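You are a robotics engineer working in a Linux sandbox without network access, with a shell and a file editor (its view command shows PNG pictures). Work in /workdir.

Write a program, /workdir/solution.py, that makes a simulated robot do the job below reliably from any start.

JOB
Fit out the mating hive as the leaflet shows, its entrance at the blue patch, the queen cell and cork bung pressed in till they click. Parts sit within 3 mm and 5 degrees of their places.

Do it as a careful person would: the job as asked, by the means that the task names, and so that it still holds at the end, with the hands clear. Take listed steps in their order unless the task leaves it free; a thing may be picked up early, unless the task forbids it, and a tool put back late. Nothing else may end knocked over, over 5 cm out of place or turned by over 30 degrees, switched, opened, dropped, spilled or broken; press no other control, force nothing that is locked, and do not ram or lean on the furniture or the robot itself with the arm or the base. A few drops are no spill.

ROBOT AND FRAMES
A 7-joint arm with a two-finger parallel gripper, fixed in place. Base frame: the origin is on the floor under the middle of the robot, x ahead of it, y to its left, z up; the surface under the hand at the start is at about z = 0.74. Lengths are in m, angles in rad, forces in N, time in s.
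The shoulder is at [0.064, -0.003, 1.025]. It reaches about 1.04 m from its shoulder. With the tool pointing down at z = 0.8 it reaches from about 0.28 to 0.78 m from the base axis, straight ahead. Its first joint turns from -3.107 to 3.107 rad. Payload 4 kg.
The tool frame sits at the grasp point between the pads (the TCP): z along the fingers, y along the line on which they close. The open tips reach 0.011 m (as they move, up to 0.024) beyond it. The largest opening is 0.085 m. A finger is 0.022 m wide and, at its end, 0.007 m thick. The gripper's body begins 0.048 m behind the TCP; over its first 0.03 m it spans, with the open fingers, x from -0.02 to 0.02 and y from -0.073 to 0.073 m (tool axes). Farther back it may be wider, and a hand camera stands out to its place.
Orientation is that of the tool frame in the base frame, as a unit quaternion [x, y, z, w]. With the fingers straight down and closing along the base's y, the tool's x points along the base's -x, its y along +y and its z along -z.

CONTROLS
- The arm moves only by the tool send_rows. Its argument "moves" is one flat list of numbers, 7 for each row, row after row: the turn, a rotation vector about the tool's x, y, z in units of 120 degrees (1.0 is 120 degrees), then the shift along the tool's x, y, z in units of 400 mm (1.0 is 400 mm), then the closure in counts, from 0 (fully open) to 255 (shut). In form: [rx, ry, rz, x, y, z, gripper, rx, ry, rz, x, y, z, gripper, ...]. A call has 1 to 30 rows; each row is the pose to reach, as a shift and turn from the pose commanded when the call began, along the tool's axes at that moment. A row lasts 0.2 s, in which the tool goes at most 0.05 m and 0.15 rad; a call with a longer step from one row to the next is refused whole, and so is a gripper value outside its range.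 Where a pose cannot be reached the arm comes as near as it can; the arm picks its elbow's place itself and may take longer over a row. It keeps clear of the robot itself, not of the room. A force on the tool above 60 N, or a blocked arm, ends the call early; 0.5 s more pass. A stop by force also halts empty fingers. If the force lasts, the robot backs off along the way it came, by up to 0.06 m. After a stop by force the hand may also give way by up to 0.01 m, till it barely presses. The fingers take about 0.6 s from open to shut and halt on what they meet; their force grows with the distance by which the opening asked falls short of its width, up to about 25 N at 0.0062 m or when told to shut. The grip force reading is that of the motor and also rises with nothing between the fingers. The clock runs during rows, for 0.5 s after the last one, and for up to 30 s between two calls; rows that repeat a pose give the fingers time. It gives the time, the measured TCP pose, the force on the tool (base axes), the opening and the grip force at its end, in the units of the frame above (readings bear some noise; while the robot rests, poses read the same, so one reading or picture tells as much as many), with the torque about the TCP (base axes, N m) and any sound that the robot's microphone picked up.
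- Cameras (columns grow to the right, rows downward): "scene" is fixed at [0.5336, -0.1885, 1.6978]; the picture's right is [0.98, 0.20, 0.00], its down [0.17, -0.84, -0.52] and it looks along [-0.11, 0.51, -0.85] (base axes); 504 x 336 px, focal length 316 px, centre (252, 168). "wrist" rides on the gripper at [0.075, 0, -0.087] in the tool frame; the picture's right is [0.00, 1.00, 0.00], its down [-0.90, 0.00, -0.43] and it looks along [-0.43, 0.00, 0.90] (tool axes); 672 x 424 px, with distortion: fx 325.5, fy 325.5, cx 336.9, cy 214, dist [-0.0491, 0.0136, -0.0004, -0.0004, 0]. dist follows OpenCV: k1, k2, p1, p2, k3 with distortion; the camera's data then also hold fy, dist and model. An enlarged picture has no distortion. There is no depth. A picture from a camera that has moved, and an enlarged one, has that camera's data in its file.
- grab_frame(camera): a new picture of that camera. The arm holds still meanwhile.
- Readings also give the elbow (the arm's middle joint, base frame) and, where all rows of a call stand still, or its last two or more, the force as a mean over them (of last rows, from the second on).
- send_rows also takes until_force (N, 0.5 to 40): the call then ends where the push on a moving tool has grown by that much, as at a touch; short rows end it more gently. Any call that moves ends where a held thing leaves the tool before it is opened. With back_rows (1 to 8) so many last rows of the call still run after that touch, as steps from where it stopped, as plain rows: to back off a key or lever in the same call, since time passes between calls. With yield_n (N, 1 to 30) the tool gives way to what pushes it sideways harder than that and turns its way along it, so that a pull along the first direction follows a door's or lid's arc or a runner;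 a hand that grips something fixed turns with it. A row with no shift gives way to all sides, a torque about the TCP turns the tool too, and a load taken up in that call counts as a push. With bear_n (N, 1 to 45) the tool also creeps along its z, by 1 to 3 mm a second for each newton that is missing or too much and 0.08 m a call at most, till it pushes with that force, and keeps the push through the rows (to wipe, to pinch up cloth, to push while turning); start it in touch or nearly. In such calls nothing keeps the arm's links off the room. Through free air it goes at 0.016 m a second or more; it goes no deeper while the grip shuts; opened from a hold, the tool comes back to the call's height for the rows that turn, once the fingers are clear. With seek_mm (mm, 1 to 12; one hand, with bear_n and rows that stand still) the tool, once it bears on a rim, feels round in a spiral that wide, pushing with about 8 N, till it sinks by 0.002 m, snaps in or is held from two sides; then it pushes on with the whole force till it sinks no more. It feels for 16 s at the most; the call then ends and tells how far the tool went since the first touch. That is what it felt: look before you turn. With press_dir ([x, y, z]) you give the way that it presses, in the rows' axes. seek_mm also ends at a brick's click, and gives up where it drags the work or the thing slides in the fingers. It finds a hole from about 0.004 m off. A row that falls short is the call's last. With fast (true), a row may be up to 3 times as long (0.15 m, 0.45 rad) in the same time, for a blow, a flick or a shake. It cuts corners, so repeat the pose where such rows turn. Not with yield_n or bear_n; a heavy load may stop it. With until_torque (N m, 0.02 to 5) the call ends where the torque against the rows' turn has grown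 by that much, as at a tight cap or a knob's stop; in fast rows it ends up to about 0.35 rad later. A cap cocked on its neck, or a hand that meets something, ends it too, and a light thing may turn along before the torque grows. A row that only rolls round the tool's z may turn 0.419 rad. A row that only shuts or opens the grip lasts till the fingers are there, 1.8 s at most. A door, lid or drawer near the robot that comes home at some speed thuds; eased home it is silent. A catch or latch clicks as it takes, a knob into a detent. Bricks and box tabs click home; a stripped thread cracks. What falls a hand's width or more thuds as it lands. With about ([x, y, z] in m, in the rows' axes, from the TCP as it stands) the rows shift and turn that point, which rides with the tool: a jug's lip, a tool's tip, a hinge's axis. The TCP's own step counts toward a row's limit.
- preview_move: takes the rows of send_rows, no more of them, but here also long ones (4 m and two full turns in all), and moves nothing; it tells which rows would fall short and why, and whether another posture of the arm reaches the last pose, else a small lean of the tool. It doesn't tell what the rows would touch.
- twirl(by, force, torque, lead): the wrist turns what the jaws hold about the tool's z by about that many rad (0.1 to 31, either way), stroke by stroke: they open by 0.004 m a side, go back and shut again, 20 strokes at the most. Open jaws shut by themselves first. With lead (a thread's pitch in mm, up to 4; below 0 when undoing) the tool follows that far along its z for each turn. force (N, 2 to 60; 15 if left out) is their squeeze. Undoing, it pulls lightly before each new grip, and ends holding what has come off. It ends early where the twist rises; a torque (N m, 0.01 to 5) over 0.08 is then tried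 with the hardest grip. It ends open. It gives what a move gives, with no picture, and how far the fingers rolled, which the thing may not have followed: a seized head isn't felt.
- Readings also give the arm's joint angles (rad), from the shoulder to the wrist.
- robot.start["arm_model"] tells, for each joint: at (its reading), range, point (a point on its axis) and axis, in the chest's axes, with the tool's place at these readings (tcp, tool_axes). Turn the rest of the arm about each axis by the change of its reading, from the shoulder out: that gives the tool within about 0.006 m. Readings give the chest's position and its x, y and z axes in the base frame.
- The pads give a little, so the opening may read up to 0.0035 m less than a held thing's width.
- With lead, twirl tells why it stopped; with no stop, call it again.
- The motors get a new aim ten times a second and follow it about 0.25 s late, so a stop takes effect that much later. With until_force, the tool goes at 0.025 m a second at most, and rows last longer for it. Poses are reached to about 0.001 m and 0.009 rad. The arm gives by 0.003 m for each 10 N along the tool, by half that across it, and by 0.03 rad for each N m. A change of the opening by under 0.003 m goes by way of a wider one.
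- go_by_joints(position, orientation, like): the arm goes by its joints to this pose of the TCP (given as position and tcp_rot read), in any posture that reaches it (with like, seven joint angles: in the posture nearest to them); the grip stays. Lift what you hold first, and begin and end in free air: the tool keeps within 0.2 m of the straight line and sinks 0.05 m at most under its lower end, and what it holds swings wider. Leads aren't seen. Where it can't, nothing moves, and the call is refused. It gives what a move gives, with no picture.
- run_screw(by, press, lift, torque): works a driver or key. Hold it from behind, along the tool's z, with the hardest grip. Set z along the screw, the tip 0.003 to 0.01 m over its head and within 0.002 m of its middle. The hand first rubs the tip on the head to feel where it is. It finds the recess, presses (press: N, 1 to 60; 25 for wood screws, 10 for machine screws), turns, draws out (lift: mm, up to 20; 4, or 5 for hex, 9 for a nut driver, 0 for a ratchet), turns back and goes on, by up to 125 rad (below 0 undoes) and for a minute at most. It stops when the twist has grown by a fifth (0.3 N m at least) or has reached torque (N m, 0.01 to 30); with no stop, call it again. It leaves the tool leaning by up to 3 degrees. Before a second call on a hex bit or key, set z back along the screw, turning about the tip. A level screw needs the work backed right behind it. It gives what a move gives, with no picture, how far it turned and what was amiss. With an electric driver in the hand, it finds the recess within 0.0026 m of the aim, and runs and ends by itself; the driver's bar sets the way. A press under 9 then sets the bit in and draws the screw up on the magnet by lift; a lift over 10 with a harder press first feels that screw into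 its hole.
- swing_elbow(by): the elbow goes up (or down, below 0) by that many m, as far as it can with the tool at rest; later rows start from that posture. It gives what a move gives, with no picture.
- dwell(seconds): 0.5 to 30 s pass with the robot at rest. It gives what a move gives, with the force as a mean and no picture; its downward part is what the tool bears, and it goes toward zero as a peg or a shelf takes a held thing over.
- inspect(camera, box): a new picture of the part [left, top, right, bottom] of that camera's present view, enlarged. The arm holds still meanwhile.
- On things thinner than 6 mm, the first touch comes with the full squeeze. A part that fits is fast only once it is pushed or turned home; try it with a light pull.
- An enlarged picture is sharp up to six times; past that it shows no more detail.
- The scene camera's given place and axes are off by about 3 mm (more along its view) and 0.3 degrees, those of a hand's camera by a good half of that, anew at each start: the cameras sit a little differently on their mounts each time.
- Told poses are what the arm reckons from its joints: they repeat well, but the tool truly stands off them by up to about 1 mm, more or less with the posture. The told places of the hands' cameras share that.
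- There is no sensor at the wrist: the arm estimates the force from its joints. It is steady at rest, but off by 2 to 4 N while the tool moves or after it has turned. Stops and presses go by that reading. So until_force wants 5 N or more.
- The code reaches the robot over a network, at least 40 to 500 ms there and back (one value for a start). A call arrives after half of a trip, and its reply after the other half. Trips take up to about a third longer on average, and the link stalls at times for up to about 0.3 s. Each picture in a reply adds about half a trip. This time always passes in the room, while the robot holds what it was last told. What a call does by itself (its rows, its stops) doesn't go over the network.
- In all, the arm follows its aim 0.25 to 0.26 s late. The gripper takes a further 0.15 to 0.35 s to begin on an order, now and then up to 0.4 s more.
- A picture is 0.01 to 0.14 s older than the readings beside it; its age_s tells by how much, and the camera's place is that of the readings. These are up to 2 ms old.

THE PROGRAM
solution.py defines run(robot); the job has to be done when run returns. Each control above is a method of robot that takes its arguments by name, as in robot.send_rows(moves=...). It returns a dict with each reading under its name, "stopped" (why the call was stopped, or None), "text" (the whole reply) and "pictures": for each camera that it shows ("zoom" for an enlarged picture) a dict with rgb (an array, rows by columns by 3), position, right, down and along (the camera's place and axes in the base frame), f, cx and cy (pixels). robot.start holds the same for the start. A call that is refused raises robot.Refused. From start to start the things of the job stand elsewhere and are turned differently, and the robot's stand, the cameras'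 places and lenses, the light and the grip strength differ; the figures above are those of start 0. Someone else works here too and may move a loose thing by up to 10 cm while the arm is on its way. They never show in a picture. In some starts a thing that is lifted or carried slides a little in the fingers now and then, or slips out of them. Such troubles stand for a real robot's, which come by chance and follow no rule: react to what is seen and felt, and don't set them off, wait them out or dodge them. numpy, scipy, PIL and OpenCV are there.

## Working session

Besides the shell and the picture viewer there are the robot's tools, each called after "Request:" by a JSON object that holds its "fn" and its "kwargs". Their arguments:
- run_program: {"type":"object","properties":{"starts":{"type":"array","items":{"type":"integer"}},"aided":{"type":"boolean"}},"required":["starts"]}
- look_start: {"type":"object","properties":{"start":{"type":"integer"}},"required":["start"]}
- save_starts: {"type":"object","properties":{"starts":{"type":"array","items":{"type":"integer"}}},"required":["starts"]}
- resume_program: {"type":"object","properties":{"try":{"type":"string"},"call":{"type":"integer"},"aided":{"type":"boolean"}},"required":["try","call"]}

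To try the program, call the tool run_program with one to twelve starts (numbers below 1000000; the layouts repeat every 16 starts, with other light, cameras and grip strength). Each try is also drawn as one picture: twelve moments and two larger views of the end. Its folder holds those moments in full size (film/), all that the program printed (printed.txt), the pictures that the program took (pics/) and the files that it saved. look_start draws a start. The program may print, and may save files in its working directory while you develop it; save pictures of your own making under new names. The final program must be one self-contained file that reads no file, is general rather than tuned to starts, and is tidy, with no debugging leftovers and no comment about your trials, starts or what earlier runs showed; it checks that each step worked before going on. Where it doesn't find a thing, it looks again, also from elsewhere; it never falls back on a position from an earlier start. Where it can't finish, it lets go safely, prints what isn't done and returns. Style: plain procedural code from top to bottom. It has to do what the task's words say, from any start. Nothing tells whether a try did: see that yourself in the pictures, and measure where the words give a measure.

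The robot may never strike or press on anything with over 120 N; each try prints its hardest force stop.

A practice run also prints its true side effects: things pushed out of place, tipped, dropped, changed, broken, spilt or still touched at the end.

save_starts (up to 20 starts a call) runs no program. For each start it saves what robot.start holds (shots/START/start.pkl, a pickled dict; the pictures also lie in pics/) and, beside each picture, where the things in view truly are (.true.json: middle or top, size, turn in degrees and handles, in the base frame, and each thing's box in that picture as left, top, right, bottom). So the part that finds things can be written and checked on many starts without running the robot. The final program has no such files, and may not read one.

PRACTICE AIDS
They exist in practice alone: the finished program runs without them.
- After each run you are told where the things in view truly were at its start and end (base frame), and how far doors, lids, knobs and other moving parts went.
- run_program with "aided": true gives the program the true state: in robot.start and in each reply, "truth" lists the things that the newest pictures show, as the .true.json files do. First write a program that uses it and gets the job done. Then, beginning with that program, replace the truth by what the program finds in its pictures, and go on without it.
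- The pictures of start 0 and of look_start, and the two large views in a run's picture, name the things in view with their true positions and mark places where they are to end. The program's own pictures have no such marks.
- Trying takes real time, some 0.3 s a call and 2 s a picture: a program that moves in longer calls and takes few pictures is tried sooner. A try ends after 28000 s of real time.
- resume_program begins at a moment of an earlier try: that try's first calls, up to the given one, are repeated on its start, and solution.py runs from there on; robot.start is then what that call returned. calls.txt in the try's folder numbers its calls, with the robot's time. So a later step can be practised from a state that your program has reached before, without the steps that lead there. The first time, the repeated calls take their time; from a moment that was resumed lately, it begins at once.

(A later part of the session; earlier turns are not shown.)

```bash
cd /workdir; cat dev/p4.py
```

```text
# ---------------------------------------------------------------- finding things

SURE = 0.45
CROSS = np.array([(0, 0), (1, 0), (0, 1), (-1, 0), (0, -1)])


def coloured(name, rgb):
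    """Which pixels have the thing's colour; burnt-out ones are paler and yellower."""
    balanced = np.where(rgb > 250, 1, np.minimum(rgb * state["gains"] / 255, 1)).astype(np.float32)
    hue, saturation, value = np.moveaxis(cv2.cvtColor(balanced, cv2.COLOR_RGB2HSV), -1, 0)
    (h0, h1), (s0, s1), (v0, v1) = COLOURS[kind_of(name)]
    burnt = rgb.max(-1) > 245
    return ((((hue - h0) % 360 <= h1 - h0 + 15 * burnt) | (saturation < 0.07)) & (saturation >= s0 - 0.5 * s0 * burnt)
            & (saturation <= s1) & (value >= v0 * state["light"]) & (value <= v1 * state["light"]))


def colours_on(name, pose, view):
    """A row of the colours that a view shows on a thing, and how much of the thing it shows."""
    points = apply(pose, model_of(name)["filling"])
    pixels = project(view, points)[0]
    shown = in_frame(view, pixels)
    shown[shown] = ~hidden(view["camera"][:3, 3], points[shown], view["screens"] + screens_for(name))
    return sample(view["rgb"], pixels[None] * shown[:, None])[:, shown], shown.mean()


def colour_share(name, pose, views):
    """How much of a thing has its colour in the views, and the most of it that one view shows."""
    samples = [colours_on(name, pose, view) for view in views]
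    hits = [hit for colours, shown in samples if shown for hit in coloured(name, colours)[0]]
    return (float(np.mean(hits)), max(shown for _, shown in samples)) if hits else (0.0, 0.0)


def balance_colours(view):
    """Gauge the brightness and colour cast of light and camera on the floor board."""
    logs = np.log((1 + colours_on("floor", state["places"]["floor"], view)[0][0]) / FLOOR_RGB)
    state["gains"] = np.exp(-0.8 * np.median(logs - logs.mean(1, keepdims=True), 0).clip(-0.25, 0.25))
    state["light"] = np.exp(0.5 * np.median(logs.mean(1)))
    dbg('gains', state["gains"], state["light"])


def window_of(view, step, height):
    """The grid cells of a level plane that a view covers, as the first and the one past the last."""
    eye = view["camera"][:3, 3]
    rays = np.c_[(rectangle(0, 1, 0, 1, 0)[:, :2] * view["size"] - view["centre"]) / view["focal"], np.ones(4)]
    rays = rays @ view["camera"][:3, :3].T
    ground = eye[:2] + (rays[:, :2] / np.maximum(-rays[:, 2:], 0.05)).clip(-1.1, 1.1) * max(eye[2] - height, 50)
    return np.floor(ground.min(0) / step).astype(int) - 2, np.ceil(ground.max(0) / step).astype(int) + 2


def plan_of(view, step, height, first, last):
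    """The view laid flat on a level grid: its colours, what it sees, and its edges in eight directions and in any."""
    to_camera = inverse(view["camera"]) @ shift(*(first * step), height) @ np.diag([step, step, 1, 1])
    lens = np.array([[view["focal"], 0, view["centre"][0]], [0, view["focal"], view["centre"][1]], [0, 0, 1]])

    def flat(image):
        return cv2.warpPerspective(image, lens @ to_camera[:3, [0, 1, 3]], (last - first).tolist(),
                                   flags=cv2.INTER_LINEAR | cv2.WARP_INVERSE_MAP, borderMode=cv2.BORDER_REPLICATE)

    blind = np.pad(np.zeros(view["size"][::-1] - 6, np.uint8), 3, constant_values=1)
    for screen, pose, _ in view["screens"]:
        for piece in screen["solids"]:
            corners = project(view, apply(pose, piece["corners"]))[0].clip(-9999, 9999)
            cv2.fillConvexPoly(blind, cv2.convexHull(corners.astype(np.int32)), 1)
    seen = flat(blind) == 0
    shrink = step * view["focal"] / max(view["camera"][2, 3] - height, 50)
    rgb = flat(cv2.GaussianBlur(view["rgb"], (0, 0), 0.3 * shrink))
    dx, dy = (cv2.Scharr(np.log(rgb + 25), -1, *order, scale=1 / 16) for order in ((1, 0), (0, 1)))
    even, odd = (dy * dy - dx * dx).sum(2), -2 * (dx * dy).sum(2)
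    power = np.hypot(even, odd) + 1e-9
    strength = 100 * power / (power + 0.01) * seen
    matches = [((even * float(cos(45 * k)) + odd * float(sin(45 * k))) / power * 4 - 2.4).clip(0, 1) for k in range(8)] + [1]
    return rgb, seen, np.array([cv2.dilate((strength * match).astype(np.uint8), np.ones((2, 2))) for match in matches]) * seen


def mosaic(name, views, step, height, first, last):
    """The mean of the views' plans, from 0 to 100: nine maps of edges and one of the thing's colour."""
    total, count = np.full((10, *(last - first)[::-1]), 15, np.uint16), np.full((last - first)[::-1], 0.4, np.float32)
    for view in views:
        low, high = window_of(view, step, height)
        low, high = np.maximum(low, first), np.minimum(high, last)
        if (high > low).all():
            rgb, seen, edges = plan_of(view, step, height, low, high)
            here = (..., *(slice(a, b) for a, b in zip((low - first)[::-1], (high - first)[::-1])))
            total[:9][here] += edges
            total[9][here] += (coloured(name, rgb) & seen) * np.uint16(100)
            count[here] += seen
    return np.array([(layer / count).astype(np.uint8) for layer in total])


def guesses(name, rest, views, near, reach, count):
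    """The likeliest poses of a thing within reach of a point, given how it rests: its tilt and height."""
    shape = model_of(name)
    rest = shift(*-apply(rest, shape["middle"])[:2]) @ rest
    points, ways = apply(rest, shape["dots"][0]), shape["dots"][1] @ rest[:3, :3].T
    keep = (abs(ways[:, 2]) < 0.95) & ~hidden(apply(rest, shape["middle"]) + 400 * UP, points, [(shape, rest, -0.4)])
    if name in ("body", "tub") and rest[2, 2] > 0.7:
        keep &= shape["dots"][0][:, 2] > shape["high"][2] - 2
    chosen = np.flatnonzero(keep)[np.linspace(0, keep.sum() - 1, min(keep.sum(), 60)).astype(int)]
    points, ways, filling = points[chosen], ways[chosen], apply(rest, shape["filling"][:30])
    top, radius = points[:, 2].max(), length(np.r_[points, filling][:, :2]).max()
    step = 1.5 if radius < 30 else 2.0 if radius < 100 else 4.0 if radius < 200 else 6.0
    levels = np.round(top - 3 * step * np.round((top - points[:, 2]) / (3 * step)))
    depths = [min(levels[levels > z - 2], default=levels.max()) for z in filling[:, 2]]
    halo = circle(radius + 16, 0, count=24 if name == "cell" else 0)
    first, last = ((near[:2] - reach) // step).astype(int), ((near[:2] + reach) // step).astype(int) + 2
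    border = int((radius + 16) / step) + 2
    maps = {z: mosaic(name, views, step, z, first - border, last + border) for z in set(levels)}
    columns, rows = last - first
    best, best_yaw, glow = np.zeros((3, rows, columns), np.float32)
    for x, y, _ in np.rint(halo / step).astype(int) + border:
        glow += maps[levels.min()][9, y:y + rows, x:x + columns]
    for yaw in np.linspace(0, 360, 4 * int(radius / step * 0.8 + 1), endpoint=False):
        edges, tint = np.zeros((2, rows, columns), np.uint16)
        sectors = np.rint((np.degrees(np.arctan2(ways[:, 1], ways[:, 0])) + yaw) / 22.5).astype(int) % 8
        sectors[abs(ways[:, 2]) > 0.3] = 8
        for (x, y, _), z, sector in zip(np.ceil(apply(turn(z=yaw), points) / step).astype(int) + border, levels, sectors):
            edges += maps[z][sector, y:y + rows, x:x + columns]
        for (x, y, _), z in zip(np.rint(apply(turn(z=yaw), filling) / step).astype(int) + border, depths):
            tint += maps[z][9, y:y + rows, x:x + columns]
        score = edges * (tint - glow)
        best_yaw[score > best] = yaw
        np.maximum(best, score, out=best)
    found = []
    for _ in range(count):
        row, column = np.unravel_index(best.argmax(), best.shape)
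        found.append((best[row, column] / (1e4 * len(points) * len(filling)),
                      shift(*(step * (first + (column, row)))) @ turn(z=best_yaw[row, column]) @ rest))
        cv2.circle(best, (int(column), int(row)), 6, 0, -1)
    return found


def rail_at_feeder(pose, views):
    """Whether the body's unbroken pale rail lies at its feeder end, and the gaps for the frames at the other."""
    spots = apply(pose, [(x * end, 59 * side, 96.5) for end in (1, -1) for side in (1, -1) for x in (66, 99, 82.5)])
    votes = 0.0
    for view in views:
        pixels = project(view, spots)[0]
        shown = in_frame(view, pixels) & ~hidden(view["camera"][:3, 3], spots, view["screens"] + screens_for("body"))
        pale = np.log(sample(view["rgb"], pixels[None])[0, :, 2] + 10).reshape(4, 3)
        votes += ((pale @ (0.5, 0.5, -1) + 0.5).clip(-0.5, 0.5) * shown.reshape(4, 3).all(1)) @ (1, 1, -1, -1)
    return votes >= 0


def notch_at_foot(pose, views):
    """Whether the gate's face looks more broken at its foot than at its top."""
    breaks = np.zeros(2)
    for view in views:
        face = 3 * np.sign(apply(inverse(pose), view["camera"][:3, 3])[1])
        spots = apply(pose, [[(x, face, z) for x in (-9, -2, 2, 9)] for z in (3, 49)])
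        breaks += np.log(10 + sample(view["rgb"], project(view, spots)[0])).std(1).sum(1)
    return breaks[0] > breaks[1]


def weigh(name, pose, views, spread, pivot=None):
    """Fit a thing in the views that show it best.  Gives a score from 0 to 1, and the pose."""
    merits = [colour_share(name, pose, [view])[1] * view["focal"] / length(view["camera"][:3, 3] - middle_of(name, pose))
              for view in views]
    views = [views[k] for rank, k in enumerate(np.argsort(merits)[::-1]) if merits[k] > (0.3 if rank < 3 else 0.7) * max(merits)]
    pose, support, _ = fit(name, pose, views, spread, pivot)
    share, shown = colour_share(name, pose, views)
    if (name == "body" and not rail_at_feeder(pose, views)
            or name == "gate" and pose[2, 2] < 0.95 and not notch_at_foot(pose, views)):
        support *= 0.6
    return support * min(1.0, share / (0.4 if name == "cell" else 0.65)) * min(1.0, shown / 0.3), pose


def on_table(point):
    """How far a point lies inside the part of the table that is known to bear things."""
    return -(state["table"] @ np.r_[point[:2], 1]).max()


def search(name, rests, views, near, reach):
    """Poses of a thing in the views with their scores, the likeliest first."""
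    size, lean = model_of(name)["size"], 2.0 if name == "excluder" else 0.3
    slack, found = 2.5 + size / 100, []
    spread = (slack, slack, 0.5, lean, lean, np.degrees(2 * slack / size))
    rough = [guesses(name, rest, views, near, reach, 5) for rest in rests]
    for likeness, pose in [guess for group in rough for guess in group if guess[0] > 0.6 * group[0][0]]:
        middle = shift(*(middle_of(name, pose) if name == "floor" else pose[:3, 3]))
        trials = [middle @ turn(z=yaw) @ inverse(middle) @ pose for yaw in ((0, 180) if name in ONE_WAY_ROUND else (0,))]
        score, pose = best_first(weigh(name, trial, views, spread) for trial in trials)[0]
        if all(length(middle_of(name, pose) - middle_of(name, place)) > 15 for twin, place in state["places"].items()
               if twin != name and kind_of(twin) == kind_of(name)):
            found.append((likeness * score * (1.0 if on_table(middle_of(name, pose)) > -60 else 0.6), score, pose))
    return [(score, pose) for _, score, pose in best_first(found)]


def relocate(name, pose, view, reach):
    """Where a view shows a thing that was at a pose and may have been moved since, with a score."""
    lean = 2.0 if name == "excluder" else 0.6
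    found = [weigh(name, pose, [view], (1.2, 1.2, 0.7, lean, lean, 1.2))]
    found += [(score - 0.04, place) for score, place in [weigh(name, pose, [view], (3, 3, 1, lean, lean, 3))]]
    score, nearby = best_first(found)[0]
    if score < 0.75 and name not in RACK:
        found += [(score - 0.1, place) for score, place in search(name, [pose], [view], middle_of(name, pose), reach)
                  if length(middle_of(name, place) - middle_of(name, nearby)) > 3]
    return best_first(found)[0]


def best_first(items):
    return sorted(items, key=lambda item: -item[0])


def rests_of(name):
    """The ways in which a thing may rest on the table or in its holder."""
    attitudes = [turn(y=tilt) for tilt in ((0, 90, 180) if name in ROUND else (0,))]
    holder = {"gate": 5, "gatehead": 5, "cell": 3, "combs": 8, "frame": 8, "excluder": 8}.get(kind_of(name))
    rests = [resting(name, attitude, TABLE) for attitude in attitudes if name in ROUND or not holder]
    return rests + ([shift(z=TABLE + holder)] if holder else [])


def look_over(point, distance, direction=UP):
    pose = viewpoint(point, distance, direction)
    return pose is not None and travel(pose, 85)


def side_by_side(points, steps):
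    """Pictures from places beside the hand.  It keeps its attitude, so that they agree well with each other."""
    centre, skin, views = state["aim"], moving_skin(), []
    for x, y in steps:
        pose = shift(*apply(turn(z=heading(centre[:3, 1])), (x, y, 0))) @ centre
        way = [blend(state["aim"], pose, share) for share in (0.3, 0.6, 1)]
        if not views or all(posture(step) is not None and free_air(apply(step, skin), 12) for step in way):
            move(pose, rest=1)
            views.append(snap(points, 20))
    return views


def confirm(name, rests, candidates):
    """Look closely at the candidates, at doubtful ones from two sides, till one proves to be the thing.  Note its place."""
    tried = []
    for _, pose in candidates:
        middle = middle_of(name, pose)
        if len(tried) == 4 or any(length(middle - other) < 15 for other in tried):
            continue
        tried.append(middle)
        side = pose[:3, 1] * np.sign(pose[:3, 1] @ (SHOULDER - middle)) if name == "gatehead" else 0
        for aslant in (0, unit(np.cross(UP, SHOULDER - middle))):
            if look_over(middle, 260 + model_of(name)["size"] / 3, UP + 0.45 * (side + aslant)):
                found = best_first(search(name, rests, [snap(corners_of(name, pose), 25)], middle, 20))
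                dbg('confirm', name, [(round(s, 2), brief(p)) for s, p in found[:2]])
                if not found or found[0][0] < 0.6 * SURE:
                    break
                if found[0][0] > SURE:
                    state["places"][name] = found[0][1]
                    return True
    return False


def hunt(name, near, reach):
    """Search for a thing round a point, from more and more places."""
    state["places"].pop(name, None)
    views, rests = [], rests_of(name)
    for k, offset in enumerate([np.zeros(3), *circle(0.7 * reach, 0, count=6)[[0, 2, 4, 1, 3, 5]]]):
        if look_over(np.r_[near[:2], TABLE] + offset, 420):
            views.append(snap())
            if k % 2 == 0 and confirm(name, rests, search(name, rests, views, near, reach)):
                return True
    return False


def find_floor():
    """Sweep the camera round the robot till it sees the floor board, and gauge the camera on it."""
    bearing = polar(state["aim"])[0]
    for swing in (0, -35, 35, -70, 70, -105, 105):
        spot = from_polar((np.clip(bearing + swing, -150, 150), 480, TABLE, 0, 0, 0))[:3, 3]
        if look_over(spot, 520):
            rests = [shift(z=TABLE + FLOOR_HEIGHT)]
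            candidates = [found for found in search("floor", rests, [snap()], spot, 450) if found[0] > 0.3]
            if confirm("floor", rests, candidates[:2]):
                return True
    return False


def find_leaflet(views=()):
    """Find the leaflet behind the hive by its blank margin in the scene picture; views from the hand refine that."""
    view, places = view_of(state["robot"].grab_frame(camera="scene")["pictures"]["scene"]), state["places"]
    rims = [apply(SHEET, rim_of(210 + more, 148.5 + more, 0)) for more in (-9, 12)]
    spots = np.array([(x, y, -FLOOR_HEIGHT) for x in range(-250, 301, 7) for y in range(150, 451, 7)])
    found = []
    for yaw in range(-45, 46, 3):
        inner, outer = (np.log(20 + sample(view["rgb"], project(view, apply(places["floor"], points))[0]))
                        for points in (apply(turn(z=yaw), rim) + spots[:, None] for rim in rims))
        paper = np.median(inner, axis=1, keepdims=True)
        scores = (length(outer - paper).clip(0, 0.4) - length(inner - paper).clip(0, 0.4)).mean(1) / 0.4
        if "leaflet" in places:
            scores += 0.1 * (length(apply(places["floor"], spots) - places["leaflet"][:3, 3]) < 30)
        found += [(scores[k], places["floor"] @ shift(*spots[k]) @ turn(z=yaw)) for k in np.argsort(scores)[-8:]]
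    found = best_first(found)[:8]
    dbg('leaflet', round(float(found[0][0]), 2), brief(inverse(places["floor"]) @ found[0][1]))
    if "leaflet" not in places or length(found[0][1][:3, 3] - places["leaflet"][:3, 3]) >= 30:
        places["leaflet"] = max((fit("leaflet", pose, [view, *views], (10, 10, 0.5, 0.1, 0.1, 2)) for _, pose in found),
                                key=lambda result: result[1])[0]
        dbg('LEAFLET', brief(inverse(places["floor"]) @ places["leaflet"]))


def survey():
    """Look over the whole table and note where everything is."""
    middle = state["places"]["floor"][:3, 3] * (1, 1, 0) + TABLE * UP
    around = shift(*middle) @ turn(z=heading(middle - SHOULDER) - 90)
    views = [snap(corners_of("pads", state["tool"]), 3), snap(corners_of("floor", state["places"]["floor"]))]
    balance_colours(views[1])
    for x, y in ((130, -150), (430, -130), (300, 80), (-220, 150), (-480, 130), (-430, -130), (-130, -150)):
        if look_over(apply(around, (x, y, 0)), 470):
            views.append(snap())
    state["mount"], state["places"]["floor"] = solve_mount(views, state["places"]["floor"])
    dbg('mount', brief(inverse(MOUNT) @ state["mount"]), brief(state["places"]["floor"]))
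    views = [dict(view, camera=view["tool"] @ state["mount"]) for view in views[2:]]
    find_leaflet(views)
    for name in ("body", "roof", "crown", "combs", "tub", "fondant", "gatehead", "grille", "bung", "cell", "block"):
        if name == "bung":
            state["table"] = ConvexHull(np.concatenate(
                [corners_of(thing, pose)[:, :2] for thing, pose in state["places"].items() if thing != "robot"])).equations
        if name == "block" and "cell" in state["places"] and corners_of("cell", state["places"]["cell"])[:, 2].min() > TABLE + 2:
            state["places"][name] = shift(*apply(state["places"]["cell"], -3 * UP)) @ turn(z=heading(state["places"]["floor"][:3, 0]))
            continue
        candidates = search(name, rests_of(name), views, middle, 650)
        if not confirm(name, rests_of(name), candidates[:1 if name == "block" else None]) and name != "block":
            hunt(name, middle, 600)
    if "combs" in state["places"]:
        combs = state["places"].pop("combs")
        combs = max(combs, combs @ turn(z=180),
                    key=lambda pose: weigh("excluder", pose @ RACK["excluder"], views, (2, 2, 0.5, 2, 2, 1))[0])
        for name, place in RACK.items():
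            state["places"][name], state["places"]["rack of " + name] = combs @ place, combs @ shift(*place[:3, 3])
    if "gatehead" in state["places"]:
        state["places"]["stand"] = state["places"]["gate"] = state["places"].pop("gatehead")


# ---------------------------------------------------------------- finding a part that has fallen or been moved

def edge_cloud(name, views):
    """Points in space on edges of a thing's colour that belong to no known thing, from views side by side."""
    first, eye, heights = views[0], views[0]["camera"][:3, 3], np.arange(TABLE - 20, TABLE + 250, 2.0)
    images = [np.log(cv2.GaussianBlur(view["rgb"], (0, 0), 0.8) + 25) for view in views]
    slopes = np.stack([cv2.Scharr(images[0], -1, *axes, scale=30) for axes in ((1, 0), (0, 1))])
    tinted = cv2.dilate(cv2.erode(coloured(name, first["rgb"]).astype(np.uint8), np.ones((2, 2))), np.ones((7, 7)))
    pixels = np.argwhere(cv2.Canny(*slopes.astype(np.int16), 30, 85, L2gradient=True) & tinted)[:, ::-1]
    pixels = pixels[::len(pixels) // 15000 + 1]
    if len(pixels) < 8 or len(views) < 3:
        return np.zeros((0, 3))
    slopes, each = slopes[:, pixels[:, 1], pixels[:, 0]].T, np.arange(len(pixels))
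    across = unit(slopes[length(slopes).argmax(0), each])
    patch = np.stack([a * across + b * across[:, ::-1] * (1, -1) for b in (-3, 0, 3) for a in (-4, -1.3, 1.3, 4)], 1)

    def rises(image, spots):
        return np.diff(sample(image, spots[:, None] + patch).reshape(-1, 3, 4, 3), axis=2).reshape(-1, 27)

    rays = np.c_[(pixels - first["centre"]) / first["focal"], np.ones(len(pixels))] @ first["camera"][:3, :3].T
    layers = eye + rays * ((heights[heights < eye[2] - 90, None] - eye[2]) / np.minimum(rays[:, 2], -0.05))[..., None]
    wanted = rises(images[0], pixels)
    costs = np.array([np.mean([(length(rises(image, project(view, layer)[0]) - wanted) / (length(wanted) + 1e-6)).clip(0, 1)
                               for view, image in zip(views[1:], images[1:])], 0) for layer in layers])
    best = costs.argmin(0)
    rival = np.where(abs(np.arange(len(layers))[:, None] - best) > 12, costs, np.inf).min(0)
    points = layers[best, each][costs[best, each] < np.minimum(0.8 * rival, 0.55)]
    points = points[depth_in_things(points) < -3]
    return points[~hidden(eye, points, [(shape, pose, 3.0) for shape, pose, _ in first["screens"]] + screens_for(name))]


def may_rest(name, pose, slack):
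    """Whether a part could lie at a pose: it touches something there, and sinks into nothing but holders."""
    sunk = depth_in_things(apply(pose, model_of(name)["filling"]), ("rack", "stand", "block", "crown"))
    return (np.percentile(sunk, 90) < slack and depth_in_things(apply(pose, skin_of(name))).max() > -2 * slack
            and (pose[2, 2] > 0 or kind_of(name) in LADDERS))


def distinct(name, found, count):
    """The best few findings that differ from each other; each begins with its merit and ends with its pose."""
    chosen = []
    for item in best_first(found):
        gaps = [length(corners_of(name, item[-1])[:, None] - corners_of(name, other[-1])).min(1).max() for other in chosen]
        if len(chosen) < count and item[0] > 0 and min(gaps, default=99) > 4 + model_of(name)["size"] / 25:
            chosen.append(item)
    return chosen


def cloud_guesses(name, views, near, reach):
    """Poses in any attitude that lay a thing's edges on its edge cloud within reach of a point, the likeliest first."""
    shape, dice, cloud = model_of(name), np.random.default_rng(0), edge_cloud(name, views)
    cloud, step = cloud[length(cloud[:, :2] - near[:2]) < reach + shape["size"] / 2], 1 + shape["size"] / 100
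    cloud = cloud[np.unique((cloud / step).round(), axis=0, return_index=True)[1]]
    cloud = dice.permutation(cloud[KDTree(cloud).query(cloud, 5)[0][:, -1] < 4 * step])[:450].astype(np.float32)
    if len(cloud) < 6:
        return []
    slotted = name in ("grille", "excluder")
    targets = np.r_[np.insert(shape["dots"][0], 3, 0, 1), np.insert(shape["dense filling"], 3, 0 if slotted else 5, 1)]
    origin, count = (shape["middle"] - 0.8 * shape["size"]).astype(np.float32), int(1.6 * shape["size"] / step)
    grid = origin + step * np.indices((count,) * 3).reshape(3, -1).T
    nearest = targets[KDTree(targets).query(np.insert(grid, 3, 0, 1), eps=0.2)[1]].astype(np.float32)
    turns = Rotation.random(1200, dice).as_matrix().astype(np.float32)
    close = length(dice.choice(cloud, 1200)[:, None] - cloud) < 0.6 * shape["size"]
    centres = (close @ cloud / close.sum(1)[:, None])[:, None].astype(np.float32)
    anchors = (shape["middle"] + dice.choice(shape["dots"][0], 1200))[:, None].astype(np.float32) / 2
    for blur in np.geomspace(shape["size"] / 5, 1.3 * step, 36).tolist():
        local = (cloud - centres) @ turns + anchors
        cells = ((local - origin) / step + 0.5).astype(np.int32).clip(0, count - 1)
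        mates = nearest[(cells[..., 0] * count + cells[..., 1]) * count + cells[..., 2]]
        weights = np.exp(-(((mates[..., :3] - local) ** 2).sum(2) + mates[..., 3] ** 2) / (2 * blur ** 2))[:, None] + 1e-9
        total = weights.sum(2, keepdims=True)
        centres, anchors = weights @ cloud / total, weights @ mates[..., :3] / total
        left, _, right = np.linalg.svd((cloud - centres).transpose(0, 2, 1) * weights @ (mates[..., :3] - anchors))
        left[:, :, 2] *= np.linalg.det(left @ right)[:, None]
        turns = left @ right
    found = []
    for k in np.argsort(-total.ravel())[:150]:
        pose = shift(*centres[k, 0]) @ turn(*rotation_of(turns[k])) @ shift(*-anchors[k, 0])
        shown = ~hidden(views[0]["camera"][:3, 3], cloud, [(shape, pose, -1.5 * step)])
        found.append((weights[k, 0] @ shown * colour_share(name, pose, views[:1])[0] * may_rest(name, pose, 3 * step), pose))
    return distinct(name, found, 8)


def look_alikes(name, pose):
    """The poses about the same middle in which a part fills much the same space."""
    shape = model_of(name)
    sizes, middle = shape["high"] - shape["low"], shift(*shape["middle"])
    turns = [turn(*vector) for vector in Rotation.create_group("I" if name in ROUND else "O").as_rotvec(degrees=True)]
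    if name in ROUND:
        turns = {tuple(np.rint(10 * one[:3, 2])): one for one in turns}.values()
    return [pose @ middle @ one @ inverse(middle) for one in turns
            if name in ROUND or np.allclose(abs(one[:3, :3]) @ sizes, sizes, rtol=0.25)]


def sightings(name, views, near, reach, likely):
    """The poses in any attitude in which views side by side show a part, with their scores.

    The pose that accounts for the most edges comes first.
    """
    swing = np.degrees((10 if name in ROUND else 6) / model_of(name)["size"])
    rests = [resting(name, attitudes[0], TABLE) for attitudes in LADDERS.get(kind_of(name), []) if name not in ROUND]
    wide_apart, spread = views[:1] + views[1:][-4:], np.array([2, 2, 3, swing, swing, swing])

    def judged(score, pose):
        score *= 1.0 if may_rest(name, pose, 3) else 0.6
        edges = sum(visible_dots(name, pose, view, screens_for(name))[2].sum() for view in wide_apart)
        return score * edges ** 0.4, score, pose

    level = search(name, rests_of(name) + rests, wide_apart, near, reach)[:4]
    level += [weigh(name, pose, wide_apart, (1, 1, 0.5, 0.5, 0.5, 1)) for pose in likely]
    found = [judged(1.06 * score, pose) for score, pose in level]
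    found += [judged(*weigh(name, pose, wide_apart, spread)) for _, pose in level + cloud_guesses(name, views[:5], near, reach)]
    found += [judged(*weigh(name, pose, wide_apart, 2.5 * spread)) for _, _, pose in distinct(name, found, 3)]
    found += [judged(*weigh(name, pose, wide_apart, spread)) for pose in look_alikes(name, best_first(found)[0][2])]
    return [(score, pose) for _, score, pose in distinct(name, found, 3)]


def look_closely(name, pose):
    """Measure a part from near and from many sides.  Note its place if it proves to be there."""
    middle, size = middle_of(name, pose), model_of(name)["size"]
    if not look_over(middle, 240 + size / 3):
        return False
    views = side_by_side(corners_of(name, pose), [*(25 * CROSS), *(min(40 + size / 2, 110) * CROSS[1:])])
    found = sightings(name, views, middle, 25, [pose])
    dbg('  closely', name, len(views), [(round(s, 2), brief(p)) for s, p in found])
    if found and found[0][0] > SURE + 0.08 * (name in LOOSE):
        state["places"][name] = found[0][1]
    return name in state["places"]


def find_again(name, likely):
    """Look for a part round the first of the likely poses, then farther and farther off."""
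    state["places"].pop(name, None)
    dbg('FIND AGAIN', name, brief(likely[0]))
    near, candidates, tried = np.r_[middle_of(name, likely[0])[:2], TABLE + 30], [], []
    around = [spot for spot in near + np.r_[circle(130, 0, count=4), circle(340, 0, count=8)] if on_table(spot) > -60]
    for spot in [near, *around]:
        if not look_over(spot, 380):
            continue
        found = sightings(name, side_by_side(None, 30 * CROSS), spot, 220, likely)
        dbg('  sighted', name, spot.round(), [(round(s, 2), brief(p)) for s, p in found])
        candidates = best_first(candidates + [
            (score - 0.05 * rank - 0.15 * sum(length(middle_of(name, pose) - other) < 15 for other in tried), pose)
            for rank, (score, pose) in enumerate(found)])
        if candidates and candidates[0][0] > 0.6 * SURE:
            tried.append(middle_of(name, candidates[0][1]))
            if look_closely(name, candidates.pop(0)[1]):
                return True
    return False
```

```bash
cd /workdir; cat dev/p5.py
```

```text
# ---------------------------------------------------------------- choosing a grasp

# For each part: what it sits on, its place there, and how high above that place it first meets its guides.
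SEATS = {"grille": ("floor", shift(-35, 0, -6), 7), "body": ("floor", shift(), 11),
         "gate": ("body", shift(-35, -71.4, 0), 25), "excluder": ("body", shift(57.8), 97),
         "tub": ("body", shift(91.3), 100), "fondant": ("body", shift(91.3, 0, 3), 97),
         **{f"frame {k + 1}": ("body", shift(33 * k - 99, 0, 18), 12) for k in range(5)},
         "crown": ("body", shift(z=94), 7), "cell": ("crown", shift(-49.5, 0, -12), 24),
         "bung": ("crown", shift(91, 0, 6), 6), "roof": ("body", shift(z=92), 28)}
ONE_WAY_ROUND = ("floor", "combs", "body", "crown")
ROUND = ("bung", "cell")
LOOSE = ("tub", "fondant")
# Where a part is pinched: a frame along whose y the fingers close, the width between them, half the breadth of the
# faces that they press, and how far down and up these faces the pads may go.
ACROSS = turn(z=90)
ENDS = turn(x=90), turn(x=-90)
PINCHES = {"grille": [(shift(), 8, 20, 5.5, None)],
           "gate": [(ACROSS, 44, 3.3, 31, 20), *((shift(z=26) @ end, 52, 22, -2.1, None) for end in ENDS)],
           "excluder": [(shift(y=y) @ ACROSS, 4, 54 - abs(y), 74, None) for y in (0, -28, 28)],
           "tub": [(ACROSS, 50, 53, 79, 20)],
           "fondant": [(ACROSS, 36, 45, 66, None), *((shift(z=40) @ end, 80, 18, 14, None) for end in ENDS)],
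           "frame": [(ACROSS, 18, 61, 68, None), *((shift(y=y) @ ACROSS, 18, 61 - abs(y), 73, None) for y in (0, -35, 35)),
                     *((shift(z=75) @ end, 10, 9, 51.5, None) for end in ENDS)],
           "crown": [(shift(10) @ ACROSS, 20, 20, 13.5, None)], "roof": [(shift(), 20, 20, 43.5, None)],
           "bung": [(shift(), 34, 17, 7.5, 18.5)],
           "cell": [(shift(), 24, 12, 25.3, 36.7), (shift(), 24, 16, 25.3, 36.7), (shift(), 14, 14, None, 23),
                    *((shift(z=19) @ end, 38, 12, -9, None) for end in ENDS)]}
# The attitudes in which a part that may topple is set down to be gripped anew; from each it can reach the one before.
UPRIGHT, SIDES, ASLANT, INVERTED = (turn(),), (turn(y=90), turn(y=-90)), (turn(y=125),), (DOWN,)
LADDERS = {"gate": [UPRIGHT, ENDS], "excluder": [], "tub": [UPRIGHT, ENDS, SIDES, INVERTED], "fondant": [UPRIGHT, ENDS, SIDES],
           "frame": [UPRIGHT, SIDES, ASLANT], "cell": [UPRIGHT, SIDES, INVERTED], "bung": [UPRIGHT, SIDES, INVERTED]}
AMPLE = 2.0


def pinch(spot, tilt, width, cost=0.0):
    """A grasp in a part's frame, with the middle of the finger tips at the spot."""
    return {"pose": spot @ DOWN @ turn(y=tilt) @ shift(z=-tip_reach(width)), "width": width, "cost": cost}


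def grasps_for(name):
    tilts = [side * tilt for tilt in (8, 16, 24, 32, 40, 48, 56, 75, 90, 105, 124, 132, 140, 160) for side in (1, -1)] + [0, 180]
    if name == "body":
        spots = [(x, y, 0, 12, abs(x) / 5) for x in (0, -33, 30, -66, -90, 90) for y in (-62, 62)]
        spots += [(x, y, 90, 11, 12 + abs(y) / 4) for x in (-124.5, 124.5) for y in (0, -25, 25)]
        return [pinch(shift(x, y, 70 + 11 * abs(sin(tilt))) @ turn(z=yaw + flip), tilt, width, cost)
                for x, y, yaw, width, cost in spots for flip in (0, 180) for tilt in tilts if abs(tilt) <= 40]
    grasps = [pinch(shift(8 * np.sign(tilt), y, 73 + 11 * abs(sin(tilt))), tilt, 3, 40)
              for y in (-51.5, 51.5) for tilt in tilts if name == "tub" and abs(tilt) <= 40]
    for rank, (site, width, half, low, high) in enumerate(PINCHES[kind_of(name)]):
        for tilt in [tilt for tilt in tilts if (low if abs(tilt) <= 90 else high)]:
            aside = np.sign(tilt) * min(half - 1.2 - 11 * abs(cos(tilt)), (20 - half) * sin(tilt) ** 2)
            height = low + 11 * abs(sin(tilt)) if abs(tilt) <= 90 else high - 11 * abs(sin(tilt))
            grasps += [pinch(site @ turn(z=flip) @ shift(aside, 0, height), tilt, width, 12 * rank)
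                       for flip in ((0, 180) if name in ONE_WAY_ROUND else (0,))]
    return grasps


def pinches_from(hand, face, width, pose):
    """The deepest pinches side by side on a face of a part at a pose, by a hand of one attitude in the part's frame."""
    spots, skin, grasps = apply(inverse(hand), face), hand_model(width + 3)["skin"], []
    for x in np.arange(spots[:, 0].min() + 2, spots[:, 0].max(), 6):
        depths = np.sort(spots[abs(spots[:, 0] - x) < 11, 2])
        for area in [area for area in (240, 140, 90, 44) if area < len(depths)]:
            tool = hand @ shift(x, spots[0, 1], depths[area] - tip_reach(width))
            if all(clearance(apply(pose @ tool, points), enough=1.0) > 0.2 for points in (skin[::9], skin)):
                grasps.append({"pose": tool, "width": width, "cost": 8000 / area + abs(x - spots[:, 0].mean()) / 4})
                break
    return grasps


def odd_grasps(name):
    """Grasps, however shallow, on any two faces that the fingers can reach as a part lies now."""
    pose, grasps = state["places"][name], []
    for piece in model_of(name)["solids"] if name not in ("body", *ROUND) else ():
        for site in (turn(), ACROSS, ENDS[0]):
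            corners = apply(inverse(site), piece["corners"])
            (x0, y0, z0), (x1, y1, z1) = corners.min(0), corners.max(0)
            face = apply(site, [(x, (y0 + y1) / 2, z) for x in np.arange(x0 + 0.5, x1) for z in np.arange(z0 + 0.5, z1)])
            for hand in [site @ turn(y=tilt) @ turn(z=flip) for tilt in range(0, 360, 15) for flip in (0, 180)]:
                if y1 - y0 < 81 and strain(pose @ shift(*face.mean(0)) @ hand @ shift(z=-50), 45) < np.inf:
                    grasps += sorted(pinches_from(hand, face, y1 - y0, pose), key=lambda grasp: grasp["cost"])[:6]
    return grasps


def spins_of(name):
    """The turns that leave a part as it is."""
    spins = [turn(z=yaw) for yaw in range(0, 360, 360 if name in ONE_WAY_ROUND else 10 if name in ROUND else 180)]
    return spins + [spin @ shift(z=model_of(name)["high"][2]) @ DOWN for spin in spins if name in ("excluder", "fondant")]


def seat_of(name):
    base, place, _ = SEATS[name]
    return state["places"][base] @ place


def upright(tool):
    """The tool's frame, turned about the line on which the fingers close till its z points most nearly up."""
    return tool @ turn(y=np.degrees(np.arctan2(tool[2, 0], tool[2, 2])))


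def way_out(name, tool):
    """The direction in which the open fingers come off a part: upward if they can, else straight back."""
    way = upright(tool)[:3, 2]
    return -tool[:3, 2] if way[2] < 0.7 or name == "tub" and tool[2, 2] > -0.8 else way


def hand_room(tool, opening, name, enough=6.0):
    """How much room the hand has at a pose and on its way to it."""
    skin, way = apply(tool, hand_model(opening)["skin"]), way_out(name, tool)
    if skin[:, 2].min() < TABLE - 1 or skin[hand_model(opening)["skin"][:, 2] < -10, 2].min() < TABLE + 6:
        return -9.0
    return clearance(np.concatenate([skin, skin + 12 * way, skin[::3] + 35 * way, skin[1::3] + 35 * way + 30 * UP]), (name,), enough)


def strain(tool, rise):
    """How awkward a pose and the one above it are for the arm; endless out of reach."""
    lean = angle_between(tool[:3, 2], -UP)
    joints = posture(tool) if lean < 100 else None
    if joints is None or posture(shift(z=rise) @ tool) is None:
        return np.inf
    if lean > 60 and any(posture(shift(z=height) @ from_polar(polar(tool) * (1, 1, 1, 1, share, share)) @ shift(z=-30)) is None
                         for height in (0, 120) for share in (1, 0.8, 0.6, 0.4)):
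        return np.inf
    roll = max(abs(joints[6]), abs(joints[4] + joints[6]))
    return (0.6 * lean + 2 * max(0.0, lean - 60) + 0.02 * roll + 0.2 * max(0.0, roll - 140) + max(0.0, roll - 180)
            + 0.3 * max(0.0, 40 - joints[3]) + 0.3 * max(0.0, joints[5] - 100))


def taking_cost(name, tool, width):
    """What it costs to get the fingers round a part, how wide they should open, and the room that they have."""
    room, spare = max((min(hand_room(tool, width + spare, name), spare / 2), spare) for spare in (14, 9, 5, 3))
    cost = 0.7 * (6 - room) ** 2 + 60 * max(0.0, AMPLE - room) if room > 0.3 else np.inf
    return cost, {"opening": min(85, width + spare), "room": room}


def putting_cost(name, tool, width):
    """What it costs to let a part go, and how far above its place that must be for the fingers to fit."""
    for height in range(34 if name in LOOSE else 12 if kind_of(name) == "frame" else 1):
        if hand_room(shift(z=height) @ tool, width + 4, name, 1.0) > 0.4:
            return 3.0 * height, {"height": height}
    return np.inf, {}


def cheapest(name, grasp, poses, rise, cost_at, limit):
    """The best of a part's poses for a grasp: its cost, the pose, and the details that cost_at gives."""
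    best = limit, None, None
    for effort, k in sorted((strain(pose @ grasp["pose"], rise), k) for k, pose in enumerate(poses)):
        if effort >= best[0]:
            break
        cost, detail = cost_at(name, poses[k] @ grasp["pose"], grasp["width"])
        cost += sum(60 for failed in state["failures"] if pose_gap(failed, poses[k] @ grasp["pose"]) < 25)
        if effort + cost < best[0]:
            best = effort + cost, poses[k], detail
    return best


def plan_move(name, grasps, targets, rise):
    """The best way to take a part from where it is to one of the targets, or None."""
    pose, best = state["places"][name], {"cost": 1000}
    if name in ROUND and abs(pose[2, 2]) < 0.9:
        pose = pose @ turn(z=heading(pose[2, :2]))
    sources = [pose @ spin for spin in spins_of(name)]
    for grasp in sorted(grasps, key=lambda grasp: grasp["cost"] + 30 * (pose @ grasp["pose"])[2, 2]):
        limit = best["cost"] - grasp["cost"]
        if not all(any(strain(end @ grasp["pose"], 0) < limit for end in ends) for ends in (sources, targets)):
            continue
        taking, source, at_source = cheapest(name, grasp, sources, 45, taking_cost, limit)
        if source is None:
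            continue
        putting, target, at_target = cheapest(name, grasp, targets, rise, putting_cost, limit - taking)
        if target is not None:
            best = dict(grasp, cost=grasp["cost"] + taking + putting, name=name, source=source, target=target,
                        **at_source, **at_target)
    return best if "target" in best else None


def bench_poses(name, attitudes, count):
    """Poses of a part on so many of the freest patches of the table; a lying part lies across the arm's reach."""
    spots = [from_polar((bearing, radius, TABLE + 8, 0, 0, 0))[:3, 3]
             for bearing in np.arange(-150, 150, 2.5) for radius in range(360, 661, 25)]
    radius = model_of(name)["size"] / 2
    rooms = [(min(clearance([spot], enough=radius + 90), 1.5 * on_table(spot)), spot) for spot in spots if on_table(spot) > 30]
    chosen = []
    for _, spot in best_first((room - 0.05 * abs(length(spot - SHOULDER) - 580), spot) for room, spot in rooms):
        if len(chosen) < count and all(length(spot - other) > 100 for other in chosen):
            chosen.append(spot)
    poses = [shift(*spot[:2]) @ turn(z=yaw) @ resting(name, attitude, TABLE)
             for spot in chosen for yaw in range(0, 360, 20) for attitude in attitudes]
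    return [pose for pose in poses if clearance(apply(pose, skin_of(name)), (name,)) > 8
            and -0.5 < pose[:2, 2] @ unit((pose[:3, 3] - SHOULDER)[:2]) < 0.2]


def first_ample(plans):
    """The first of the plans that leaves the fingers ample room, else the first at all."""
    tight = None
    for plan in plans:
        if ample(plan):
            return plan
        tight = tight or plan
    return tight


def plan_aside(name, grasps):
    """A move to a free patch of the table, into the best attitude that the part can reach."""
    return first_ample(plan_move(name, grasps, bench_poses(name, attitudes, 6 if kind_of(name) == "frame" else 2), 45)
                       for attitudes in LADDERS.get(kind_of(name), [UPRIGHT]))


def ample(plan):
    return plan is not None and plan["room"] >= AMPLE


def plan_onward(name, grasps):
    """A move into the part's seat or, failing that, to a pose from which it gets there more easily."""
    plan = plan_move(name, grasps, [seat_of(name) @ spin for spin in spins_of(name)], SEATS[name][2] + 30)
    plan = plan and dict(plan, seated=True)
    return plan if ample(plan) else first_ample([plan, plan_aside(name, grasps)])


def plan_if(name, changes):
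    """The move that a part would get if other things stood elsewhere, or nowhere (None)."""
    places = state["places"]
    state["places"] = {other: pose for other, pose in {**places, **changes}.items() if pose is not None}
    plan = plan_onward(name, grasps_for(name))
    state["places"] = places
    return plan


def plan_for(name):
    """The next move toward seating a part.  That may be to put a thing aside that is in the way."""
    places = state["places"]
    if name == "body":
        for small in ROUND:
            built = {other: None for other in list(SEATS)[:list(SEATS).index(small)]}
            built.update(body=seat_of("body"), crown=seat_of("body") @ SEATS["crown"][1])
            if small in places and small not in state["set aside"] and not ample(plan_if(small, built)):
                aside = plan_aside(small, grasps_for(small))
                if ample(aside):
                    return aside
    plan = plan_onward(name, grasps_for(name))
    others = [other for other in SEATS if other in places and other not in (name, *RACK, "gate", *state["done"], *state["set aside"])]
    for other in sorted(others, key=lambda other: model_of(other)["size"]) if not ample(plan) else ():
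        if length(apply(places[other], skin_of(other)) - middle_of(name, places[name])).min() < 200:
            aside = plan_aside(other, grasps_for(other)) if ample(plan_if(name, {other: None})) else None
            if ample(aside) or aside and not plan:
                return aside
    return plan or plan_onward(name, odd_grasps(name))
```

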